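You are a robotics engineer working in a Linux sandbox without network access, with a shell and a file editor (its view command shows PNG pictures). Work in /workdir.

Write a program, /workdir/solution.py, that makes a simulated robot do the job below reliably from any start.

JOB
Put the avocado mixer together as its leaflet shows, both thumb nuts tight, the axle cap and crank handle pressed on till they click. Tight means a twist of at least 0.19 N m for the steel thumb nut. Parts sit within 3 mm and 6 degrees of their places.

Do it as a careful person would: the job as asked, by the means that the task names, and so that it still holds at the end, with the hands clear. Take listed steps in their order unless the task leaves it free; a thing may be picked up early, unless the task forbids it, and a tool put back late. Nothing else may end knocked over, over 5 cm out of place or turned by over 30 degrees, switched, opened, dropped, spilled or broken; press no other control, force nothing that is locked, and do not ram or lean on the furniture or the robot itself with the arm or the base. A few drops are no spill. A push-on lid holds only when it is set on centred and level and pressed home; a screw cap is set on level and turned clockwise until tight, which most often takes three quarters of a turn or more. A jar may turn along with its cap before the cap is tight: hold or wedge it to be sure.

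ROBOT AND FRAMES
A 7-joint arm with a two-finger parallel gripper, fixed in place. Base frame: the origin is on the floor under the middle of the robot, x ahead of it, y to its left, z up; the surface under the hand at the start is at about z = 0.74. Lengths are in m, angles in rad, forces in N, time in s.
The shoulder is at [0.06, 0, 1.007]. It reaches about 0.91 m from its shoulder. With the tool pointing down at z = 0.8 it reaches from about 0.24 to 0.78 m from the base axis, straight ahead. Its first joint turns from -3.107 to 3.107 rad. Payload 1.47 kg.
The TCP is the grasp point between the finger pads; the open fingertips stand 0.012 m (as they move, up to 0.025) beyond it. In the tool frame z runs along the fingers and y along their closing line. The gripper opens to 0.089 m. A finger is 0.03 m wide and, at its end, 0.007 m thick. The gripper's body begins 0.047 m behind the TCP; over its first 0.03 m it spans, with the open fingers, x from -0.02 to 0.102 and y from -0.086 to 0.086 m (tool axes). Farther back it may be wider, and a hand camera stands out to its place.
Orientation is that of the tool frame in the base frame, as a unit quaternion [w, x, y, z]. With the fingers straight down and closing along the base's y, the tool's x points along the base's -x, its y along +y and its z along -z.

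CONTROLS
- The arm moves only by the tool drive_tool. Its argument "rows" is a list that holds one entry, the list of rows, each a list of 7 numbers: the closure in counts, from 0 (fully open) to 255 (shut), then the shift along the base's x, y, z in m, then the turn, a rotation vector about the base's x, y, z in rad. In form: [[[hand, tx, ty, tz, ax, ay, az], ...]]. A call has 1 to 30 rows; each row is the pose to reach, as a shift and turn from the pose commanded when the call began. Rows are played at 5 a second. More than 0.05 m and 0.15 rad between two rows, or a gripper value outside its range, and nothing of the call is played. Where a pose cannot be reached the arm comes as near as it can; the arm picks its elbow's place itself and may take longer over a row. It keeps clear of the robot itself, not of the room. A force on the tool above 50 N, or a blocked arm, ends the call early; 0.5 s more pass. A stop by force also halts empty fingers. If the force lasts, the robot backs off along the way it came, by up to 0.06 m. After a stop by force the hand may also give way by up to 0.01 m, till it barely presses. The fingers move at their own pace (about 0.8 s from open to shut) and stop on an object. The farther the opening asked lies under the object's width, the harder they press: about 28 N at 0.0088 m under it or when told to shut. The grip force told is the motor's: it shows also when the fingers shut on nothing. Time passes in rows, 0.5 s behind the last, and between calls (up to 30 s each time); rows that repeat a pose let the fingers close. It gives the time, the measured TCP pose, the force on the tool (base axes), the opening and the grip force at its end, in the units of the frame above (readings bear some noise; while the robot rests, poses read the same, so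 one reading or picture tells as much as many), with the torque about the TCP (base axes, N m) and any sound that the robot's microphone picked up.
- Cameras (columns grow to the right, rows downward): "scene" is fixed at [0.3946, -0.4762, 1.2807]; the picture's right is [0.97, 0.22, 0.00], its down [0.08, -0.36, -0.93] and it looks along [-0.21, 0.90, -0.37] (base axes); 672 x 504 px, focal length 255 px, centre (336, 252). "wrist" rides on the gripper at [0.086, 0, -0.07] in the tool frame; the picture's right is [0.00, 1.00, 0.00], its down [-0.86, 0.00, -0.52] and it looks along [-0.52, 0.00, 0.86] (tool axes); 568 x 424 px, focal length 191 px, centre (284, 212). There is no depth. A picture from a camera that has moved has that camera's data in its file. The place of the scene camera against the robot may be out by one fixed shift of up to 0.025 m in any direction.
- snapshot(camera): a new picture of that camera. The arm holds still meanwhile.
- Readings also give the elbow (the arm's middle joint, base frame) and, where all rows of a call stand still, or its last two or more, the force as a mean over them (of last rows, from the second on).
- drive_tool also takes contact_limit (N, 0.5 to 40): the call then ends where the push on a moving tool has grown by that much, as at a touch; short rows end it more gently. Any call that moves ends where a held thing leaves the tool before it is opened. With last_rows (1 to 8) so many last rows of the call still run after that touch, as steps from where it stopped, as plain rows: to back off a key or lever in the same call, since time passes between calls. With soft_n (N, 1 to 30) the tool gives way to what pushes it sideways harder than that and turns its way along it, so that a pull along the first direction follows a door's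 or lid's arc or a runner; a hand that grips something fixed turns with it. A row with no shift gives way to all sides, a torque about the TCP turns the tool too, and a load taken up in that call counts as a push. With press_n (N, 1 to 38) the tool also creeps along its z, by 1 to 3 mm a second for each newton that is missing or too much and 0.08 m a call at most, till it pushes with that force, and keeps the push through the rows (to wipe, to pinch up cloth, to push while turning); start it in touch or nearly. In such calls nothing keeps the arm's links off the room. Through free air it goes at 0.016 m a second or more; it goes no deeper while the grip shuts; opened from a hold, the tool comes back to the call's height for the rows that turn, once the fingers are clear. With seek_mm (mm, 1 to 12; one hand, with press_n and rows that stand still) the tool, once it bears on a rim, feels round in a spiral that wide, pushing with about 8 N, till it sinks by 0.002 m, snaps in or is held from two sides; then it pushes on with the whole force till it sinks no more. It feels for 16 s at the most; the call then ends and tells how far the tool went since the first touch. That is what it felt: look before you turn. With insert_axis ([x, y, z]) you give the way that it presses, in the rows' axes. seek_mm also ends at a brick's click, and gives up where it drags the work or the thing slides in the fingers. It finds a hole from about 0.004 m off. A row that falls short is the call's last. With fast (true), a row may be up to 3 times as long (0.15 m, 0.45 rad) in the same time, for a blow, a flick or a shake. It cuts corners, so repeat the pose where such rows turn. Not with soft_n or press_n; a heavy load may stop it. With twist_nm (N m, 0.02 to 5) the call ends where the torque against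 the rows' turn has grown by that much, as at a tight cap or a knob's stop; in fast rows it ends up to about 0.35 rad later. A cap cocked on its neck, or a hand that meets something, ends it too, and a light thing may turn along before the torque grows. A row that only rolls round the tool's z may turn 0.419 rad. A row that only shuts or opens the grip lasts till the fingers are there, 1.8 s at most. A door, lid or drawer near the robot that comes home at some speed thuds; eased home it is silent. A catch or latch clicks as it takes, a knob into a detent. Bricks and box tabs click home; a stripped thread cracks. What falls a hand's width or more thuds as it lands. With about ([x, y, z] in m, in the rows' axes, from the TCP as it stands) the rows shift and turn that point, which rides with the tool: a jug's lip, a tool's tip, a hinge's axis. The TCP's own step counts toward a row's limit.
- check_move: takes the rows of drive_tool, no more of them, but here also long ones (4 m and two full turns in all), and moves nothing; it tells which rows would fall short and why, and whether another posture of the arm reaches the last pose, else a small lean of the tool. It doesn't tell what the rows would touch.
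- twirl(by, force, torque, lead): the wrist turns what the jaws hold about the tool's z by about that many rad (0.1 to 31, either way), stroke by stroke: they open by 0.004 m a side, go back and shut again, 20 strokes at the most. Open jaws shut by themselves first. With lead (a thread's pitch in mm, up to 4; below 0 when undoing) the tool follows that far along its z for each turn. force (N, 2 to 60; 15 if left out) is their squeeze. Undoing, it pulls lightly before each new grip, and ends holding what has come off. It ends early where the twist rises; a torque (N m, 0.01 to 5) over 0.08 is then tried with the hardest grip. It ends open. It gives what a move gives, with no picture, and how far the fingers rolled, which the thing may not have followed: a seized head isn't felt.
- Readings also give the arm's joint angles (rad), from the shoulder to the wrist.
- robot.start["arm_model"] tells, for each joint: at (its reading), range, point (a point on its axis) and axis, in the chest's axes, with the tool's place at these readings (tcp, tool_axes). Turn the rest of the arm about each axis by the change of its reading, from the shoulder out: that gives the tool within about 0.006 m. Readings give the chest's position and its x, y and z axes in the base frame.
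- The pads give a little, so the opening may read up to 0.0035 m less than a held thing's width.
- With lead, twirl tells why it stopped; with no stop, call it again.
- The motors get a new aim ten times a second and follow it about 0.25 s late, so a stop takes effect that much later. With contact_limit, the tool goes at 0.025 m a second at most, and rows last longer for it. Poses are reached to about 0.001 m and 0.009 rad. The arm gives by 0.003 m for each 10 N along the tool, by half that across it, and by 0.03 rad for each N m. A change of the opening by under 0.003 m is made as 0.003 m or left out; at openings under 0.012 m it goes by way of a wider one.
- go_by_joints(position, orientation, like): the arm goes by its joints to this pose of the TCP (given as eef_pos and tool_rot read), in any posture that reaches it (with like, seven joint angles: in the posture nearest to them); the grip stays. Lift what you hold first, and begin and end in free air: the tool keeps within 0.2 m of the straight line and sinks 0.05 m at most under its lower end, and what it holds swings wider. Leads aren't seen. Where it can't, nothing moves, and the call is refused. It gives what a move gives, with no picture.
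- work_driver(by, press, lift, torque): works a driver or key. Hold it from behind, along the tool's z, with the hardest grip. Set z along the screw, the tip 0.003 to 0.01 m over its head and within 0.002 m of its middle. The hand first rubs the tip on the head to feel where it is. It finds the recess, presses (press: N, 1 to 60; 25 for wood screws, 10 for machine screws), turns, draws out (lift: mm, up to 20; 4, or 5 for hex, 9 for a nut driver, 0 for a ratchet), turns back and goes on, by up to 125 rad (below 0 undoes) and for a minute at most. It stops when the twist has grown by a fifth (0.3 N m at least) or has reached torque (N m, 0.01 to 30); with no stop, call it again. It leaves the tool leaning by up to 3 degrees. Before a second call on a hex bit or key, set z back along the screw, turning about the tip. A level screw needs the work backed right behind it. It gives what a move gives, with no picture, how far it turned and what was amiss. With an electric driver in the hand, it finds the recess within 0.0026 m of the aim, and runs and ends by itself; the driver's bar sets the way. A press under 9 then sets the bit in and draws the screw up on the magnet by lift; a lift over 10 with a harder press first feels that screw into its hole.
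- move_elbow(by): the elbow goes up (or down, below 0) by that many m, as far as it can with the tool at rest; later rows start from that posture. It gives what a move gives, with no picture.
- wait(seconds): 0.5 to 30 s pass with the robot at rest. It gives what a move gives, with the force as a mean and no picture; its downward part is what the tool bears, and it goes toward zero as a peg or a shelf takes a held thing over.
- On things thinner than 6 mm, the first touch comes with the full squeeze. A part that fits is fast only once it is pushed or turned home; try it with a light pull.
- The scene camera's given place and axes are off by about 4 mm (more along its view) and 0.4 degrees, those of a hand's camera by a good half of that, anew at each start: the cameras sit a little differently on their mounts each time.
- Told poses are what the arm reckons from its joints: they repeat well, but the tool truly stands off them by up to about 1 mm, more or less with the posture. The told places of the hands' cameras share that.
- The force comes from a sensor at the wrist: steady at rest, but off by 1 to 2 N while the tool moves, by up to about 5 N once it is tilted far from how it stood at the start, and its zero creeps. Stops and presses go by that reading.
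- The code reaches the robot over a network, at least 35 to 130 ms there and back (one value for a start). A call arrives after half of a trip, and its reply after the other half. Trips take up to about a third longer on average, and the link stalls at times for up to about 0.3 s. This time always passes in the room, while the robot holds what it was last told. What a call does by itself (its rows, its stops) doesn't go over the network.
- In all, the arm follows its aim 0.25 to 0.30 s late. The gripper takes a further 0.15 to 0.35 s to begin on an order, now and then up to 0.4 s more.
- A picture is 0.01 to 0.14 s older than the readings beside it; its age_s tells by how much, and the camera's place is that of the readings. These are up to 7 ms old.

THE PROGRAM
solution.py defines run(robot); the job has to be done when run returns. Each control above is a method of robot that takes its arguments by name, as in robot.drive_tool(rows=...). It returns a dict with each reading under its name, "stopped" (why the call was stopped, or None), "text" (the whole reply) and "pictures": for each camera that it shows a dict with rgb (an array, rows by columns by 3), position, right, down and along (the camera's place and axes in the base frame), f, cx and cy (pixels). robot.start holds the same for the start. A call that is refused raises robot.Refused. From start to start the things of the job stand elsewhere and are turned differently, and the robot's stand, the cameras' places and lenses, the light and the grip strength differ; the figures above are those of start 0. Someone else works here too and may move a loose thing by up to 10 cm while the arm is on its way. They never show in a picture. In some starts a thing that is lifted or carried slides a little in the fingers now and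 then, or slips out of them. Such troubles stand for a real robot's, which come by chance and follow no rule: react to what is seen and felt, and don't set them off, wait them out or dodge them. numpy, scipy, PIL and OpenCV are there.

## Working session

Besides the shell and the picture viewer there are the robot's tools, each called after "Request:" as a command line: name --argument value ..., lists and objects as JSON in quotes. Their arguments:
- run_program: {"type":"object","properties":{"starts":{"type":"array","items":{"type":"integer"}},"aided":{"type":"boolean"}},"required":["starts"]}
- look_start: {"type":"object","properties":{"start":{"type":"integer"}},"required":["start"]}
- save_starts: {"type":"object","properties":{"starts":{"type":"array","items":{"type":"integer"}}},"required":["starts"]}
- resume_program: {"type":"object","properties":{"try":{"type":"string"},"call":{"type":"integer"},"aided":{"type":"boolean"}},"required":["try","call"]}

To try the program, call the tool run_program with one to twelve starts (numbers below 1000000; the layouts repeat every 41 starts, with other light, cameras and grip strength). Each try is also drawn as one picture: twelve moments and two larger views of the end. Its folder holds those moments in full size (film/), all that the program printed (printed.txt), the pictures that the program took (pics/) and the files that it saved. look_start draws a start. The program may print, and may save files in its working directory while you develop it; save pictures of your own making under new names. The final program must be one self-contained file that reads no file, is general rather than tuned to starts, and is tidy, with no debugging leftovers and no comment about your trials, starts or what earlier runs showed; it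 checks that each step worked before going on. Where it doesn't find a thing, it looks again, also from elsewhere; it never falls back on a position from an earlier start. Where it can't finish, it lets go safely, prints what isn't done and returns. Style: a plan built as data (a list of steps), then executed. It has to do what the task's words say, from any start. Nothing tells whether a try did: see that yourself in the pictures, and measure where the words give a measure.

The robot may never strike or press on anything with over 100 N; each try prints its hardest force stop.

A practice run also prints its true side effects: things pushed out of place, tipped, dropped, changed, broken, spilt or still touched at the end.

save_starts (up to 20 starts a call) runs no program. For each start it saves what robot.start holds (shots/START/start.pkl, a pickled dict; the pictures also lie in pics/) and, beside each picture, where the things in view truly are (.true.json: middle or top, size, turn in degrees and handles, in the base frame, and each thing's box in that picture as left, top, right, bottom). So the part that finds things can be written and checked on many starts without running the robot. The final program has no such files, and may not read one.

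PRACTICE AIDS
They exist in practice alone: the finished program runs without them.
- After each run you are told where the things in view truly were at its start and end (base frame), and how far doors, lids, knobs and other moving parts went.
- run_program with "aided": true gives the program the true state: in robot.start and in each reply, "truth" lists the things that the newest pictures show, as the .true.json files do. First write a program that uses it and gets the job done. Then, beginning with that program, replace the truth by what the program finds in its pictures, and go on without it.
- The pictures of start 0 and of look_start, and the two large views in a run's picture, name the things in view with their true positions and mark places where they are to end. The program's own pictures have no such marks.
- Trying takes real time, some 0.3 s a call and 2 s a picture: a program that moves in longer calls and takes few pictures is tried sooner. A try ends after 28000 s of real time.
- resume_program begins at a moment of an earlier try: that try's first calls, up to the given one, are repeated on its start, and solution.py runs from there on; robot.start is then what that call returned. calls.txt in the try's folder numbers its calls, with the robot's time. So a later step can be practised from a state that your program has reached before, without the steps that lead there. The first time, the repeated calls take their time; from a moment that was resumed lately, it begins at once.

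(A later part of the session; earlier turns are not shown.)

Request:
run_program --starts '[176,177,178,179,180,181,182,183,184,185,186,187]' --aided false

```text
start 176: the program ran to its end; ended at 1114 s after 645 calls; force stops 0; side effects: none; picture: runs/069_start176/film.png
truly, at the start (base frame, m): mixer stand middle [0.462, 0.34, 0.831], turned -48.0 degrees; mixer bowl middle [0.514, 0.575, 0.778], turned 43.0 degrees; splash guard middle [0.635, 0.219, 0.751], turned 129.0 degrees; mashing paddle middle [0.184, 0.477, 0.82], turned -45.0 degrees; gear deck middle [0.387, 0.26, 0.761], turned -45.0 degrees; top plate middle [0.335, 0.208, 0.758], turned -45.0 degrees; short axle middle [0.531, 0.128, 0.772], turned -32.0 degrees; crank axle middle [0.572, 0.102, 0.791], turned -32.0 degrees; brass bushing middle [0.194, 0.247, 0.749], turned 16.0 degrees; small gear middle [0.43, 0.528, 0.75], turned -76.0 degrees; double gear middle [0.363, 0.573, 0.758], turned -136.0 degrees; drive gear middle [0.297, 0.15, 0.758], turned -59.0 degrees; spacer sleeve middle [0.444, 0.06, 0.759], turned -13.0 degrees; spacer sleeve middle [0.474, 0.034, 0.759], turned -102.0 degrees; crank arm middle [0.153, 0.324, 0.755], turned 34.0 degrees; steel thumb nut middle [0.49, 0.086, 0.747], turned -145.0 degrees
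truly, at the end (base frame, m): mixer stand middle [0.462, 0.34, 0.831], turned -48.0 degrees; mixer bowl middle [0.461, 0.339, 0.788], turned -81.0 degrees; splash guard middle [0.461, 0.339, 0.831], turned 155.0 degrees; mashing paddle middle [0.461, 0.34, 0.824], turned -48.0 degrees; gear deck middle [0.461, 0.34, 0.858], turned -48.0 degrees; top plate middle [0.461, 0.34, 0.905], turned -49.0 degrees; brass bushing middle [0.461, 0.34, 0.863], turned -2.0 degrees; small gear middle [0.461, 0.339, 0.882], turned -167.0 degrees; double gear middle [0.482, 0.316, 0.882], turned 146.0 degrees; drive gear middle [0.504, 0.292, 0.882], turned -46.0 degrees; spacer sleeve middle [0.528, 0.265, 0.883], turned -58.0 degrees; spacer sleeve middle [0.395, 0.415, 0.883], turned -12.0 degrees; crank arm middle [0.485, 0.31, 0.928], turned 135.0 degrees; steel thumb nut middle [0.528, 0.265, 0.914], turned -72.0 degrees; steel thumb nut middle [0.395, 0.415, 0.914], turned 169.0 degrees; axle cap middle [0.503, 0.292, 0.943], turned 152.0 degrees
The mixer is put together.

start 177: the program ran to its end; ended at 1444 s after 807 calls; force stops 1, the hardest at 50 N; side effects: none; picture: runs/069_start177/film.png
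truly, at the start (base frame, m): mixer stand middle [0.62, 0.442, 0.831], turned -134.0 degrees; mixer bowl middle [0.382, 0.6, 0.778], turned -129.0 degrees; splash guard middle [0.82, 0.141, 0.751], turned 27.0 degrees; mashing paddle middle [0.269, 0.523, 0.82], turned -46.0 degrees; gear deck middle [0.501, 0.284, 0.761], turned -39.0 degrees; top plate middle [0.454, 0.226, 0.758], turned -39.0 degrees; short axle middle [0.617, 0.147, 0.772], turned -39.0 degrees; crank axle middle [0.654, 0.117, 0.791], turned -39.0 degrees; brass bushing middle [0.708, -0.074, 0.749], turned 127.0 degrees; small gear middle [0.367, 0.378, 0.75], turned 45.0 degrees; double gear middle [0.478, 0.508, 0.758], turned -45.0 degrees; drive gear middle [0.288, 0.294, 0.758], turned 147.0 degrees; spacer sleeve middle [0.663, 0.283, 0.759], turned 71.0 degrees; spacer sleeve middle [0.443, 0.15, 0.759], turned 45.0 degrees; crank arm middle [0.172, 0.426, 0.755], turned -36.0 degrees; steel thumb nut middle [0.76, 0.039, 0.747], turned 45.0 degrees
truly, at the end (base frame, m): mixer stand middle [0.552, 0.379, 0.831], turned -46.0 degrees; mixer bowl middle [0.552, 0.38, 0.788], turned 156.0 degrees; splash guard middle [0.551, 0.38, 0.831], turned 54.0 degrees; gear deck middle [0.552, 0.379, 0.858], turned -46.0 degrees; top plate middle [0.551, 0.379, 0.905], turned -46.0 degrees; drive gear middle [0.596, 0.334, 0.882], turned 132.0 degrees; crank arm middle [0.577, 0.354, 0.928], turned 131.0 degrees; steel thumb nut middle [0.621, 0.307, 0.914], turned 38.0 degrees; steel thumb nut middle [0.482, 0.451, 0.914], turned 101.0 degrees; axle cap middle [0.594, 0.334, 0.943], turned 155.0 degrees; crank handle middle [0.559, 0.374, 0.951], turned -64.0 degrees; plate rest middle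 [0.477, 0.254, 0.747], turned -39.0 degrees; axle holder middle [0.636, 0.132, 0.748], turned -39.0 degrees; peg board middle [0.272, 0.479, 0.754], turned -46.0 degrees
Trouble with the second nut: it slipped out of the fingers.
The mixer is put together.

start 178: the program ran to its end; ended at 1180 s after 691 calls; force stops 1, the hardest at 50 N; side effects: none; picture: runs/069_start178/film.png
truly, at the start (base frame, m): mixer stand middle [0.434, 0.446, 0.831], turned -47.0 degrees; mixer bowl middle [0.357, 0.665, 0.778], turned -58.0 degrees; splash guard middle [0.591, 0.315, 0.751], turned -40.0 degrees; mashing paddle middle [0.149, 0.583, 0.82], turned -45.0 degrees; gear deck middle [0.356, 0.355, 0.761], turned -53.0 degrees; top plate middle [0.297, 0.311, 0.758], turned -53.0 degrees; short axle middle [0.479, 0.224, 0.772], turned -18.0 degrees; crank axle middle [0.524, 0.209, 0.791], turned -18.0 degrees; brass bushing middle [0.619, 0.122, 0.749], turned -44.0 degrees; small gear middle [0.088, 0.478, 0.75], turned 130.0 degrees; double gear middle [-0.014, 0.55, 0.758], turned -71.0 degrees; drive gear middle [0.136, 0.405, 0.758], turned -63.0 degrees; spacer sleeve middle [0.719, 0.204, 0.759], turned -87.0 degrees; spacer sleeve middle [0.433, 0.129, 0.759], turned -30.0 degrees; crank arm middle [0.228, 0.704, 0.755], turned -60.0 degrees; steel thumb nut middle [0.529, 0.512, 0.747], turned -17.0 degrees
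truly, at the end (base frame, m): mixer stand middle [0.434, 0.447, 0.831], turned -47.0 degrees; mixer bowl middle [0.433, 0.446, 0.788], turned 30.0 degrees; splash guard middle [0.433, 0.447, 0.831], turned -27.0 degrees; mashing paddle middle [0.433, 0.446, 0.824], turned -47.0 degrees; gear deck middle [0.433, 0.446, 0.858], turned -47.0 degrees; top plate middle [0.434, 0.446, 0.905], turned -47.0 degrees; double gear middle [0.455, 0.424, 0.882], turned -177.0 degrees; drive gear middle [0.477, 0.4, 0.882], turned -107.0 degrees; spacer sleeve middle [0.365, 0.52, 0.883], turned 14.0 degrees; crank arm middle [0.458, 0.419, 0.928], turned 135.0 degrees; steel thumb nut middle [0.365, 0.519, 0.914], turned -18.0 degrees; steel thumb nut middle [0.502, 0.374, 0.914], turned -4.0 degrees; axle cap middle [0.476, 0.401, 0.943], turned -89.0 degrees; crank handle middle [0.439, 0.438, 0.952], turned -44.0 degrees; plate rest middle [0.325, 0.333, 0.747], turned -53.0 degrees; axle holder middle [0.501, 0.216, 0.748], turned -18.0 degrees
The mixer is put together.

start 179: the program ran to its end; ended at 1489 s after 829 calls; force stops 0; side effects: none; picture: runs/069_start179/film.png
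truly, at the start (base frame, m): mixer stand middle [0.556, 0.307, 0.831], turned -54.0 degrees; mixer bowl middle [0.481, 0.524, 0.778], turned 140.0 degrees; splash guard middle [0.676, 0.121, 0.751], turned 122.0 degrees; mashing paddle middle [0.255, 0.407, 0.82], turned -45.0 degrees; gear deck middle [0.468, 0.206, 0.761], turned -38.0 degrees; top plate middle [0.422, 0.148, 0.758], turned -38.0 degrees; short axle middle [0.569, 0.043, 0.772], turned -47.0 degrees; crank axle middle [0.602, 0.008, 0.791], turned -47.0 degrees; brass bushing middle [0.883, 0.081, 0.749], turned -158.0 degrees; small gear middle [0.227, 0.521, 0.75], turned -176.0 degrees; double gear middle [0.098, 0.359, 0.758], turned 112.0 degrees; drive gear middle [0.384, 0.065, 0.758], turned 12.0 degrees; spacer sleeve middle [0.612, -0.055, 0.759], turned -147.0 degrees; spacer sleeve middle [0.687, -0.144, 0.759], turned -66.0 degrees; crank arm middle [0.147, 0.297, 0.755], turned -107.0 degrees; steel thumb nut middle [0.683, -0.041, 0.747], turned -9.0 degrees
truly, at the end (base frame, m): mixer stand middle [0.556, 0.307, 0.831], turned -54.0 degrees; mixer bowl middle [0.555, 0.306, 0.788], turned 56.0 degrees; splash guard middle [0.555, 0.306, 0.831], turned -171.0 degrees; mashing paddle middle [0.555, 0.306, 0.824], turned -55.0 degrees; gear deck middle [0.555, 0.306, 0.858], turned -54.0 degrees; top plate middle [0.555, 0.307, 0.905], turned -54.0 degrees; double gear middle [0.574, 0.28, 0.882], turned -2.0 degrees; drive gear middle [0.593, 0.255, 0.882], turned 10.0 degrees; spacer sleeve middle [0.497, 0.387, 0.883], turned -111.0 degrees; crank arm middle [0.575, 0.276, 0.928], turned 128.0 degrees; steel thumb nut middle [0.496, 0.387, 0.914], turned 13.0 degrees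; steel thumb nut middle [0.615, 0.226, 0.914], turned 121.0 degrees; axle cap middle [0.591, 0.256, 0.943], turned -60.0 degrees; crank handle middle [0.559, 0.298, 0.952], turned 38.0 degrees; plate rest middle [0.444, 0.176, 0.747], turned -38.0 degrees; axle holder middle [0.585, 0.025, 0.748], turned -47.0 degrees
Trouble with the bushing: it slipped out of the fingers.
Trouble with the bushing: the fingers did not close on it as they should.
Trouble with the bushing: it slipped out of the fingers.
Trouble with the bushing: the fingers did not close on it as they should.
Trouble with the bushing: it slipped out of the fingers.
Trouble with the bushing: the fingers met something on their way down.
The mixer is put together.

start 180: the program ran to its end; ended at 1344 s after 757 calls; force stops 0; side effects: none; picture: runs/069_start180/film.png
truly, at the start (base frame, m): mixer stand middle [0.064, 0.594, 0.831], turned 78.0 degrees; mixer bowl middle [-0.113, 0.739, 0.778], turned -108.0 degrees; splash guard middle [0.241, 0.527, 0.751], turned 8.0 degrees; mashing paddle middle [-0.207, 0.418, 0.82], turned 0.0 degrees; gear deck middle [0.08, 0.412, 0.761], turned -3.0 degrees; top plate middle [0.075, 0.338, 0.758], turned -3.0 degrees; short axle middle [0.248, 0.376, 0.772], turned -2.0 degrees; crank axle middle [0.296, 0.374, 0.791], turned -2.0 degrees; brass bushing middle [0.427, 0.325, 0.749], turned -78.0 degrees; small gear middle [-0.046, 0.408, 0.749], turned -99.0 degrees; double gear middle [-0.197, 0.28, 0.758], turned 63.0 degrees; drive gear middle [-0.183, 0.608, 0.758], turned 161.0 degrees; spacer sleeve middle [0.422, 0.547, 0.759], turned -38.0 degrees; spacer sleeve middle [0.424, 0.269, 0.759], turned -152.0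 degrees; crank arm middle [-0.074, 0.524, 0.755], turned -72.0 degrees; steel thumb nut middle [0.234, 0.322, 0.747], turned 148.0 degrees
truly, at the end (base frame, m): mixer stand middle [0.095, 0.567, 0.831], turned 41.0 degrees; mixer bowl middle [0.094, 0.567, 0.788], turned 126.0 degrees; splash guard middle [0.094, 0.567, 0.831], turned 27.0 degrees; mashing paddle middle [0.094, 0.567, 0.824], turned -144.0 degrees; gear deck middle [0.094, 0.567, 0.858], turned -139.0 degrees; top plate middle [0.094, 0.567, 0.905], turned -139.0 degrees; double gear middle [0.07, 0.546, 0.882], turned 44.0 degrees; drive gear middle [0.046, 0.525, 0.882], turned 103.0 degrees; spacer sleeve middle [0.019, 0.502, 0.883], turned -27.0 degrees; crank arm middle [0.064, 0.544, 0.928], turned 47.0 degrees; steel thumb nut middle [0.019, 0.502, 0.914], turned 129.0 degrees; steel thumb nut middle [0.17, 0.632, 0.914], turned 173.0 degrees; axle cap middle [0.046, 0.525, 0.943], turned -56.0 degrees; crank handle middle [0.083, 0.564, 0.952], turned -35.0 degrees; plate rest middle [0.078, 0.374, 0.747], turned -3.0 degrees; axle holder middle [0.272, 0.375, 0.748], turned -2.0 degrees
The mixer is put together.

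start 181: the program ran to its end; ended at 1243 s after 715 calls; force stops 0; side effects: none; picture: runs/069_start181/film.png
truly, at the start (base frame, m): mixer stand middle [0.579, 0.346, 0.831], turned -58.0 degrees; mixer bowl middle [0.452, 0.561, 0.778], turned 123.0 degrees; splash guard middle [0.709, 0.178, 0.751], turned -46.0 degrees; mashing paddle middle [0.291, 0.442, 0.82], turned -45.0 degrees; gear deck middle [0.512, 0.222, 0.761], turned -47.0 degrees; top plate middle [0.458, 0.172, 0.758], turned -47.0 degrees; short axle middle [0.634, 0.087, 0.772], turned -45.0 degrees; crank axle middle [0.668, 0.054, 0.791], turned -45.0 degrees; brass bushing middle [0.824, 0.009, 0.749], turned -68.0 degrees; small gear middle [0.236, 0.328, 0.75], turned -93.0 degrees; double gear middle [0.356, 0.177, 0.758], turned -141.0 degrees; drive gear middle [0.272, 0.244, 0.758], turned 37.0 degrees; spacer sleeve middle [0.743, 0.058, 0.759], turned -92.0 degrees; spacer sleeve middle [0.836, 0.134, 0.759], turned 5.0 degrees; crank arm middle [0.162, 0.385, 0.755], turned -8.0 degrees; steel thumb nut middle [0.652, -0.032, 0.747], turned -145.0 degrees
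truly, at the end (base frame, m): mixer stand middle [0.579, 0.346, 0.831], turned -58.0 degrees; mixer bowl middle [0.579, 0.347, 0.788], turned 36.0 degrees; splash guard middle [0.579, 0.347, 0.831], turned -26.0 degrees; mashing paddle middle [0.579, 0.346, 0.824], turned -58.0 degrees; gear deck middle [0.579, 0.346, 0.858], turned -58.0 degrees; top plate middle [0.579, 0.346, 0.905], turned -59.0 degrees; double gear middle [0.595, 0.319, 0.882], turned 161.0 degrees; drive gear middle [0.612, 0.292, 0.882], turned 1.0 degrees; spacer sleeve middle [0.526, 0.431, 0.883], turned 68.0 degrees; crank arm middle [0.597, 0.314, 0.928], turned 122.0 degrees; steel thumb nut middle [0.527, 0.431, 0.914], turned -112.0 degrees; steel thumb nut middle [0.631, 0.261, 0.914], turned 96.0 degrees; axle cap middle [0.611, 0.292, 0.943], turned -67.0 degrees; crank handle middle [0.583, 0.337, 0.952], turned -57.0 degrees; plate rest middle [0.484, 0.196, 0.747], turned -47.0 degrees; axle holder middle [0.651, 0.071, 0.748], turned -45.0 degrees
The mixer is put together.

start 182: the program ran to its end; ended at 2676 s after 997 calls; force stops 0; side effects: none; picture: runs/069_start182/film.png
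truly, at the start (base frame, m): mixer stand middle [0.469, 0.417, 0.831], turned -45.0 degrees; mixer bowl middle [0.363, 0.64, 0.778], turned -17.0 degrees; splash guard middle [0.665, 0.267, 0.751], turned -59.0 degrees; mashing paddle middle [0.17, 0.531, 0.82], turned -55.0 degrees; gear deck middle [0.381, 0.342, 0.761], turned -44.0 degrees; top plate middle [0.33, 0.289, 0.758], turned -44.0 degrees; short axle middle [0.562, 0.196, 0.772], turned -38.0 degrees; crank axle middle [0.6, 0.166, 0.791], turned -38.0 degrees; brass bushing middle [0.653, 0.1, 0.749], turned 36.0 degrees; small gear middle [0.215, 0.329, 0.75], turned 8.0 degrees; double gear middle [0.481, 0.546, 0.758], turned -143.0 degrees; drive gear middle [0.587, 0.458, 0.758], turned 146.0 degrees; spacer sleeve middle [0.297, 0.244, 0.759], turned 33.0 degrees; spacer sleeve middle [0.678, 0.057, 0.759], turned -27.0 degrees; crank arm middle [0.257, 0.709, 0.755], turned 44.0 degrees; steel thumb nut middle [0.745, 0.179, 0.747], turned -41.0 degrees
truly, at the end (base frame, m): mixer stand middle [0.469, 0.417, 0.831], turned -45.0 degrees; mixer bowl middle [0.468, 0.417, 0.788], turned 45.0 degrees; splash guard middle [0.665, 0.267, 0.751], turned -59.0 degrees; mashing paddle middle [0.455, 0.406, 0.824], turned -47.0 degrees; gear deck middle [0.381, 0.342, 0.761], turned -44.0 degrees; top plate middle [0.33, 0.289, 0.758], turned -44.0 degrees; short axle middle [0.562, 0.196, 0.772], turned -38.0 degrees; crank axle middle [0.6, 0.166, 0.791], turned -38.0 degrees; brass bushing middle [0.653, 0.1, 0.749], turned 36.0 degrees; small gear middle [0.215, 0.329, 0.75], turned 8.0 degrees; double gear middle [0.306, 0.523, 0.758], turned -128.0 degrees; drive gear middle [0.586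, 0.034, 0.758], turned 106.0 degrees; spacer sleeve middle [0.297, 0.244, 0.759], turned 33.0 degrees; spacer sleeve middle [0.678, 0.057, 0.759], turned -27.0 degrees; crank arm middle [0.257, 0.709, 0.755], turned 44.0 degrees; steel thumb nut middle [0.745, 0.179, 0.747], turned -41.0 degrees
Trouble with the paddle: it does not sit in its place.
Trouble with the paddle: it is nowhere to be seen.
Trouble with the paddle: it is nowhere to be seen.
Trouble with the paddle: it is nowhere to be seen.
Trouble with the paddle: it is nowhere to be seen.
Trouble with the paddle: it is nowhere to be seen.
Trouble with the paddle: it is nowhere to be seen.
Trouble with the paddle: it is nowhere to be seen.
Trouble with the paddle: it is nowhere to be seen.
Trouble with the paddle: it is nowhere to be seen.
Trouble with the paddle: it is nowhere to be seen.
Trouble with the paddle: it is nowhere to be seen.
Stopped at the paddle: it is nowhere to be seen. Not fitted: paddle, splash guard, gear deck, bushing, short axle, crank axle, small gear, double gear, drive gear, first sleeve, second sleeve, top plate, first nut, second nut, crank arm, handle, cap.

start 183: the program ran to its end; ended at 1296 s after 739 calls; force stops 0; side effects: none; picture: runs/069_start183/film.png
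truly, at the start (base frame, m): mixer stand middle [0.469, 0.369, 0.831], turned -53.0 degrees; mixer bowl middle [0.264, 0.583, 0.778], turned -51.0 degrees; splash guard middle [0.648, 0.203, 0.751], turned 86.0 degrees; mashing paddle middle [0.149, 0.513, 0.82], turned -45.0 degrees; gear deck middle [0.351, 0.295, 0.761], turned -49.0 degrees; top plate middle [0.295, 0.247, 0.758], turned -49.0 degrees; short axle middle [0.486, 0.182, 0.772], turned -75.0 degrees; crank axle middle [0.498, 0.136, 0.791], turned -75.0 degrees; brass bushing middle [0.237, 0.199, 0.749], turned 0.0 degrees; small gear middle [0.156, 0.301, 0.75], turned 82.0 degrees; double gear middle [0.475, 0.547, 0.758], turned -14.0 degrees; drive gear middle [0.124, 0.351, 0.758], turned -173.0 degrees; spacer sleeve middle [0.201, 0.239, 0.759], turned -153.0 degrees; spacer sleeve middle [0.574, 0.026, 0.759], turned 149.0 degrees; crank arm middle [0.083, 0.487, 0.765], turned -175.0 degrees; steel thumb nut middle [0.523, -0.041, 0.747], turned 124.0 degrees
truly, at the end (base frame, m): mixer stand middle [0.469, 0.369, 0.831], turned -53.0 degrees; mixer bowl middle [0.468, 0.369, 0.788], turned -14.0 degrees; splash guard middle [0.468, 0.369, 0.831], turned 108.0 degrees; mashing paddle middle [0.469, 0.369, 0.824], turned -53.0 degrees; gear deck middle [0.469, 0.368, 0.858], turned -53.0 degrees; top plate middle [0.469, 0.369, 0.905], turned -53.0 degrees; brass bushing middle [0.469, 0.369, 0.863], turned -72.0 degrees; small gear middle [0.469, 0.368, 0.882], turned 66.0 degrees; double gear middle [0.488, 0.343, 0.882], turned -21.0 degrees; drive gear middle [0.507, 0.318, 0.882], turned 127.0 degrees; spacer sleeve middle [0.409, 0.449, 0.883], turned -162.0 degrees;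 spacer sleeve middle [0.529, 0.289, 0.883], turned 111.0 degrees; crank arm middle [0.49, 0.339, 0.928], turned 127.0 degrees; steel thumb nut middle [0.529, 0.289, 0.914], turned 77.0 degrees; steel thumb nut middle [0.409, 0.449, 0.914], turned 77.0 degrees; axle cap middle [0.505, 0.319, 0.943], turned 152.0 degrees
The mixer is put together.

start 184: the program ran to its end; ended at 1188 s after 689 calls; force stops 0; side effects: none; picture: runs/069_start184/film.png
truly, at the start (base frame, m): mixer stand middle [0.477, 0.437, 0.831], turned -24.0 degrees; mixer bowl middle [0.292, 0.626, 0.778], turned 45.0 degrees; splash guard middle [0.65, 0.286, 0.751], turned -47.0 degrees; mashing paddle middle [0.184, 0.548, 0.82], turned -45.0 degrees; gear deck middle [0.387, 0.331, 0.761], turned -45.0 degrees; top plate middle [0.335, 0.279, 0.758], turned -45.0 degrees; short axle middle [0.522, 0.202, 0.772], turned -26.0 degrees; crank axle middle [0.565, 0.181, 0.791], turned -26.0 degrees; brass bushing middle [0.607, 0.028, 0.749], turned -178.0 degrees; small gear middle [0.096, 0.457, 0.75], turned 96.0 degrees; double gear middle [0.177, 0.341, 0.758], turned -168.0 degrees; drive gear middle [0.271, 0.255, 0.758], turned -139.0 degrees; spacer sleeve middle [0.594, 0.112, 0.759], turned 151.0 degrees; spacer sleeve middle [0.355, 0.183, 0.759], turned 60.0 degrees; crank arm middle [0.172, 0.614, 0.758], turned -56.0 degrees; steel thumb nut middle [0.739, 0.165, 0.747], turned -10.0 degrees
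truly, at the end (base frame, m): mixer stand middle [0.477, 0.437, 0.831], turned -24.0 degrees; mixer bowl middle [0.478, 0.437, 0.788], turned -24.0 degrees; splash guard middle [0.477, 0.438, 0.831], turned -25.0 degrees; gear deck middle [0.477, 0.437, 0.858], turned -24.0 degrees; top plate middle [0.477, 0.436, 0.905], turned -24.0 degrees; double gear middle [0.506, 0.424, 0.882], turned 123.0 degrees; drive gear middle [0.535, 0.411, 0.882], turned -143.0 degrees; spacer sleeve middle [0.386, 0.478, 0.883], turned -173.0 degrees; crank arm middle [0.509, 0.421, 0.928], turned 158.0 degrees; steel thumb nut middle [0.386, 0.478, 0.914], turned -1.0 degrees; steel thumb nut middle [0.568, 0.396, 0.914], turned -33.0 degrees; axle cap middle [0.533, 0.411, 0.943], turned -107.0 degrees; crank handle middle [0.484, 0.431, 0.951], turned -52.0 degrees; plate rest middle [0.361, 0.304, 0.747], turned -45.0 degrees; axle holder middle [0.543, 0.192, 0.748], turned -26.0 degrees; peg board middle [0.189, 0.504, 0.754], turned -45.0 degrees
The mixer is put together.

start 185: the program ran to its end; ended at 1225 s after 714 calls; force stops 0; side effects: none; picture: runs/069_start185/film.png
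truly, at the start (base frame, m): mixer stand middle [0.602, 0.385, 0.831], turned -120.0 degrees; mixer bowl middle [0.412, 0.492, 0.778], turned -88.0 degrees; splash guard middle [0.688, 0.142, 0.751], turned -45.0 degrees; mashing paddle middle [0.265, 0.398, 0.82], turned -42.0 degrees; gear deck middle [0.495, 0.222, 0.761], turned -56.0 degrees; top plate middle [0.433, 0.181, 0.758], turned -56.0 degrees; short axle middle [0.63, 0.065, 0.772], turned -49.0 degrees; crank axle middle [0.662, 0.029, 0.791], turned -49.0 degrees; brass bushing middle [0.513, -0.03, 0.749], turned -94.0 degrees; double gear middle [0.372, 0.364, 0.759], turned 54.0 degrees; drive gear middle [0.169, 0.37, 0.768], turned 136.0 degrees; spacer sleeve middle [0.675, -0.101, 0.759], turned -9.0 degrees; spacer sleeve middle [0.668, -0.159, 0.759], turned -21.0 degrees; crank arm middle [0.255, 0.223, 0.755], turned -7.0 degrees; steel thumb nut middle [0.752, 0.059, 0.747], turned -66.0 degrees; steel thumb nut middle [0.747, -0.084, 0.747], turned -179.0 degrees
truly, at the end (base frame, m): mixer stand middle [0.561, 0.343, 0.831], turned -75.0 degrees; mixer bowl middle [0.56, 0.343, 0.788], turned -44.0 degrees; splash guard middle [0.56, 0.343, 0.831], turned -38.0 degrees; gear deck middle [0.56, 0.343, 0.858], turned -75.0 degrees; top plate middle [0.56, 0.343, 0.905], turned -75.0 degrees; double gear middle [0.568, 0.312, 0.882], turned 58.0 degrees; drive gear middle [0.577, 0.281, 0.882], turned 108.0 degrees; spacer sleeve middle [0.586, 0.246, 0.883], turned 96.0 degrees; crank arm middle [0.568, 0.307, 0.928], turned 108.0 degrees; steel thumb nut middle [0.587, 0.246, 0.914], turned -50.0 degrees; crank handle middle [0.559, 0.333, 0.952], turned -59.0 degrees; plate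 rest middle [0.463, 0.201, 0.747], turned -56.0 degrees; peg board middle [0.272, 0.354, 0.754], turned -42.0 degrees; axle holder middle [0.646, 0.047, 0.748], turned -49.0 degrees
The mixer is put together.

start 186: the program ran to its end; ended at 1396 s after 864 calls; force stops 0; side effects: none; picture: runs/069_start186/film.png
truly, at the start (base frame, m): mixer stand middle [0.455, 0.497, 0.831], turned 45.0 degrees; mixer bowl middle [0.295, 0.648, 0.778], turned 40.0 degrees; splash guard middle [0.603, 0.245, 0.751], turned -44.0 degrees; mashing paddle middle [0.149, 0.513, 0.82], turned -45.0 degrees; gear deck middle [0.372, 0.334, 0.761], turned -46.0 degrees; top plate middle [0.318, 0.283, 0.758], turned -46.0 degrees; short axle middle [0.51, 0.192, 0.772], turned -44.0 degrees; crank axle middle [0.545, 0.159, 0.791], turned -44.0 degrees; brass bushing middle [0.409, 0.08, 0.749], turned -101.0 degrees; small gear middle [0.204, 0.597, 0.75], turned 35.0 degrees; double gear middle [0.079, 0.372, 0.758], turned 168.0 degrees; drive gear middle [0.012, 0.458, 0.758], turned 45.0 degrees; spacer sleeve middle [0.304, 0.148, 0.759], turned 88.0 degrees; spacer sleeve middle [0.633, 0.103, 0.759], turned -136.0 degrees; crank arm middle [0.172, 0.424, 0.765], turned 43.0 degrees; steel thumb nut middle [0.54, 0.421, 0.747], turned -135.0 degrees
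truly, at the end (base frame, m): mixer stand middle [0.398, 0.485, 0.831], turned -6.0 degrees; mixer bowl middle [0.398, 0.485, 0.788], turned -10.0 degrees; splash guard middle [0.398, 0.484, 0.831], turned -21.0 degrees; mashing paddle middle [0.397, 0.485, 0.824], turned -5.0 degrees; gear deck middle [0.397, 0.484, 0.858], turned -6.0 degrees; top plate middle [0.398, 0.484, 0.905], turned -6.0 degrees; double gear middle [0.429, 0.481, 0.882], turned 118.0 degrees; drive gear middle [0.461, 0.478, 0.882], turned -5.0 degrees; spacer sleeve middle [0.298, 0.495, 0.883], turned 127.0 degrees; crank arm middle [0.434, 0.481, 0.928], turned 174.0 degrees; steel thumb nut middle [0.298, 0.494, 0.914], turned -33.0 degrees; steel thumb nut middle [0.497, 0.475, 0.914], turned 132.0 degrees; axle cap middle [0.46, 0.478, 0.943], turned -54.0 degrees; crank handle middle [0.407, 0.483, 0.952], turned -43.0 degrees; plate rest middle [0.342, 0.308, 0.747], turned -45.0 degrees; axle holder middle [0.527, 0.176, 0.748], turned -44.0 degrees
Trouble with the second nut: it slipped out of the fingers.
Trouble with the handle: it slipped out of the fingers.
The mixer is put together.

start 187: the program ran to its end; ended at 3356 s after 1599 calls; force stops 0; side effects: none; picture: runs/069_start187/film.png
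truly, at the start (base frame, m): mixer stand middle [0.544, 0.417, 0.831], turned -45.0 degrees; mixer bowl middle [0.441, 0.711, 0.778], turned -142.0 degrees; splash guard middle [0.718, 0.299, 0.751], turned -61.0 degrees; mashing paddle middle [0.255, 0.548, 0.82], turned -45.0 degrees; gear deck middle [0.458, 0.331, 0.761], turned -45.0 degrees; top plate middle [0.406, 0.279, 0.758], turned -45.0 degrees; short axle middle [0.591, 0.201, 0.772], turned -58.0 degrees; crank axle middle [0.617, 0.16, 0.791], turned -58.0 degrees; brass bushing middle [0.253, 0.339, 0.749], turned 167.0 degrees; small gear middle [0.217, 0.416, 0.75], turned -6.0 degrees; double gear middle [0.384, 0.526, 0.758], turned 28.0 degrees; drive gear middle [0.308, 0.626, 0.758], turned 46.0 degrees; spacer sleeve middle [0.317, 0.273, 0.759], turned -28.0 degrees; spacer sleeve middle [0.466, 0.127, 0.759], turned -100.0 degrees; crank arm middle [0.293, 0.381, 0.76], turned -91.0 degrees; steel thumb nut middle [0.852, 0.189, 0.747], turned 17.0 degrees
truly, at the end (base frame, m): mixer stand middle [0.505, 0.424, 0.838], turned -36.0 degrees; mixer bowl middle [0.503, 0.42, 0.795], turned -177.0 degrees; splash guard middle [0.506, 0.426, 0.838], turned -37.0 degrees; mashing paddle middle [0.505, 0.424, 0.831], turned -34.0 degrees; gear deck middle [0.508, 0.427, 0.864], turned -36.0 degrees; top plate middle [0.511, 0.432, 0.911], turned -36.0 degrees; crank axle middle [0.563, 0.395, 0.906], turned -61.0 degrees; drive gear middle [0.562, 0.393, 0.889], turned 63.0 degrees; crank arm middle [0.293, 0.381, 0.76], turned -91.0 degrees; steel thumb nut middle [0.554, 0.571, 0.747], turned -12.0 degrees; steel thumb nut middle [0.518, 0.535, 0.747], turned -55.0 degrees; axle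 cap middle [0.544, 0.095, 0.747], turned 110.0 degrees; crank handle middle [0.725, 0.136, 0.752], turned 174.0 degrees; peg board middle [0.26, 0.504, 0.754], turned -45.0 degrees; plate rest middle [0.431, 0.304, 0.747], turned -45.0 degrees
Trouble with the top plate: it slipped out of the fingers.
Trouble with the top plate: the fingers did not close on it as they should.
Trouble with the top plate: it is nowhere to be seen.
Trouble with the top plate: it is nowhere to be seen.
Trouble with the top plate: it is nowhere to be seen.
Trouble with the top plate: it is nowhere to be seen.
Trouble with the top plate: it is nowhere to be seen.
Trouble with the top plate: it is nowhere to be seen.
Trouble with the top plate: there is no way to take it to its place.
Trouble with the top plate: there is no way to take it to its place.
Trouble with the first nut: it slipped out of the fingers.
Trouble with the first nut: it has been moved.
Trouble with the first nut: it is not on its post.
Trouble with the first nut: the arm was stopped in row 5: the held thing left the tool; the commanded pose is now the measured one.
Trouble with the first nut: it is not on its post.
Trouble with the first nut: there is no way to take it to its place.
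Trouble with the first nut: the fingers met something beside it.
Trouble with the first nut: there is no way to take it to its place.
Trouble with the first nut: it slipped out of the fingers.
Trouble with the first nut: the fingers met something beside it.
Trouble with the first nut: there is no way to take it to its place.
Trouble with the first nut: there is no way to take it to its place.
Stopped at the first nut: there is no way to take it to its place. Not fitted: first nut, second nut, crank arm, handle, cap.
```

```bash
cd /workdir; ls runs/069_start182 runs/069_start182/pics | head -30; wc -l runs/069_start182/calls.txt
```

```text
runs/069_start182:
calls.txt
film
film.png
pics
printed.txt
solution.py

runs/069_start182/pics:
000_scene.json
000_scene.png
000_wrist.json
000_wrist.png
006_wrist.json
006_wrist.png
008_wrist.json
008_wrist.png
010_wrist.json
010_wrist.png
013_wrist.json
013_wrist.png
017_wrist.json
017_wrist.png
019_wrist.json
019_wrist.png
022_wrist.json
022_wrist.png
024_wrist.json
024_wrist.png
027_wrist.json
997 runs/069_start182/calls.txt
Mast (scene camera's side) at (-.12,+-.16): wrist azimuth limited to 116 deg
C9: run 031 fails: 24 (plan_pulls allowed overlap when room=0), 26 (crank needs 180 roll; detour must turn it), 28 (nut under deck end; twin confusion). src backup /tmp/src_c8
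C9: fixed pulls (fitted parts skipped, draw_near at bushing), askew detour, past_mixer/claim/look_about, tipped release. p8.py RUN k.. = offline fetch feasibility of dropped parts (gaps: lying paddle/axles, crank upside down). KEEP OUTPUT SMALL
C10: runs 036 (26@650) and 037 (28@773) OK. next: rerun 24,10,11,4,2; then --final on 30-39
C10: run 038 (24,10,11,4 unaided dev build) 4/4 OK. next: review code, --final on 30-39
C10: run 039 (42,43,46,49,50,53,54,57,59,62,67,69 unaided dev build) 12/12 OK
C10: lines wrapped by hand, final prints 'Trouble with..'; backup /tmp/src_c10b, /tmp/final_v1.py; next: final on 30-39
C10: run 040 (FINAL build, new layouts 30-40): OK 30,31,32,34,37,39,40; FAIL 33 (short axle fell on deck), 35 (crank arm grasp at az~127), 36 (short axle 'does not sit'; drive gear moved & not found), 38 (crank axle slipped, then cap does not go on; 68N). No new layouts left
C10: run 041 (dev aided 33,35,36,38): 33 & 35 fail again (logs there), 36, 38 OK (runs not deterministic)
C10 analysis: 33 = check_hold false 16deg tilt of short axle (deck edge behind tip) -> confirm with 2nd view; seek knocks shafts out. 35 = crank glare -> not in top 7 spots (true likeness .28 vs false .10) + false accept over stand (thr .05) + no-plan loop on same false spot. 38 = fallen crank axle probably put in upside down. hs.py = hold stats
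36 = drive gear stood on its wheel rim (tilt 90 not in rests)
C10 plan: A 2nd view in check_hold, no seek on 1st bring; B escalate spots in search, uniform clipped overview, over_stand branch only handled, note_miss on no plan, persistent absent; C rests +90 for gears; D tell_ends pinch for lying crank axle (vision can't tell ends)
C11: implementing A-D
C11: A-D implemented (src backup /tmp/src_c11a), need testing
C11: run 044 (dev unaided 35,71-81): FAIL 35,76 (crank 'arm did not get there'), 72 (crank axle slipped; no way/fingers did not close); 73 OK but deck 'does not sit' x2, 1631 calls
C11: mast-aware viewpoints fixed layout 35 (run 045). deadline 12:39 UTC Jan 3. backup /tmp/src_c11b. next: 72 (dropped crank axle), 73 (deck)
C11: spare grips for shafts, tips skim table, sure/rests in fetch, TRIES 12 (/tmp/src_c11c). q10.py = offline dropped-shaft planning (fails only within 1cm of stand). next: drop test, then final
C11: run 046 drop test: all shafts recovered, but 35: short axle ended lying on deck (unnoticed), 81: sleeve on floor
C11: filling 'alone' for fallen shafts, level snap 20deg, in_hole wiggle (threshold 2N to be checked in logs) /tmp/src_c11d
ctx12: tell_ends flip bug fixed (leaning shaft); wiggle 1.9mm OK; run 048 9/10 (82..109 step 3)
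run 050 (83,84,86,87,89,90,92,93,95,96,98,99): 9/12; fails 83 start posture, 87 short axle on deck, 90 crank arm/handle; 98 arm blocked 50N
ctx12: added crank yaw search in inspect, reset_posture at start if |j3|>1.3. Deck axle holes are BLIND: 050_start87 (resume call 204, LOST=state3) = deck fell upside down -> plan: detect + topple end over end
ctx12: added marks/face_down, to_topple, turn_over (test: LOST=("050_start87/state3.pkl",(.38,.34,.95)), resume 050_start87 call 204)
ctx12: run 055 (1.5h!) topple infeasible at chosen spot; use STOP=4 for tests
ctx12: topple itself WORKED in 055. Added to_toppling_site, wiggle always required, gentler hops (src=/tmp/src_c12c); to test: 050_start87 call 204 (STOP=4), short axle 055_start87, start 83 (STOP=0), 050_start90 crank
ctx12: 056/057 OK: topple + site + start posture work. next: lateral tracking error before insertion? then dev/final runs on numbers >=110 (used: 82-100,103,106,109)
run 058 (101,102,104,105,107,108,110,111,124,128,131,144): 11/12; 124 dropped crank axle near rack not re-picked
```

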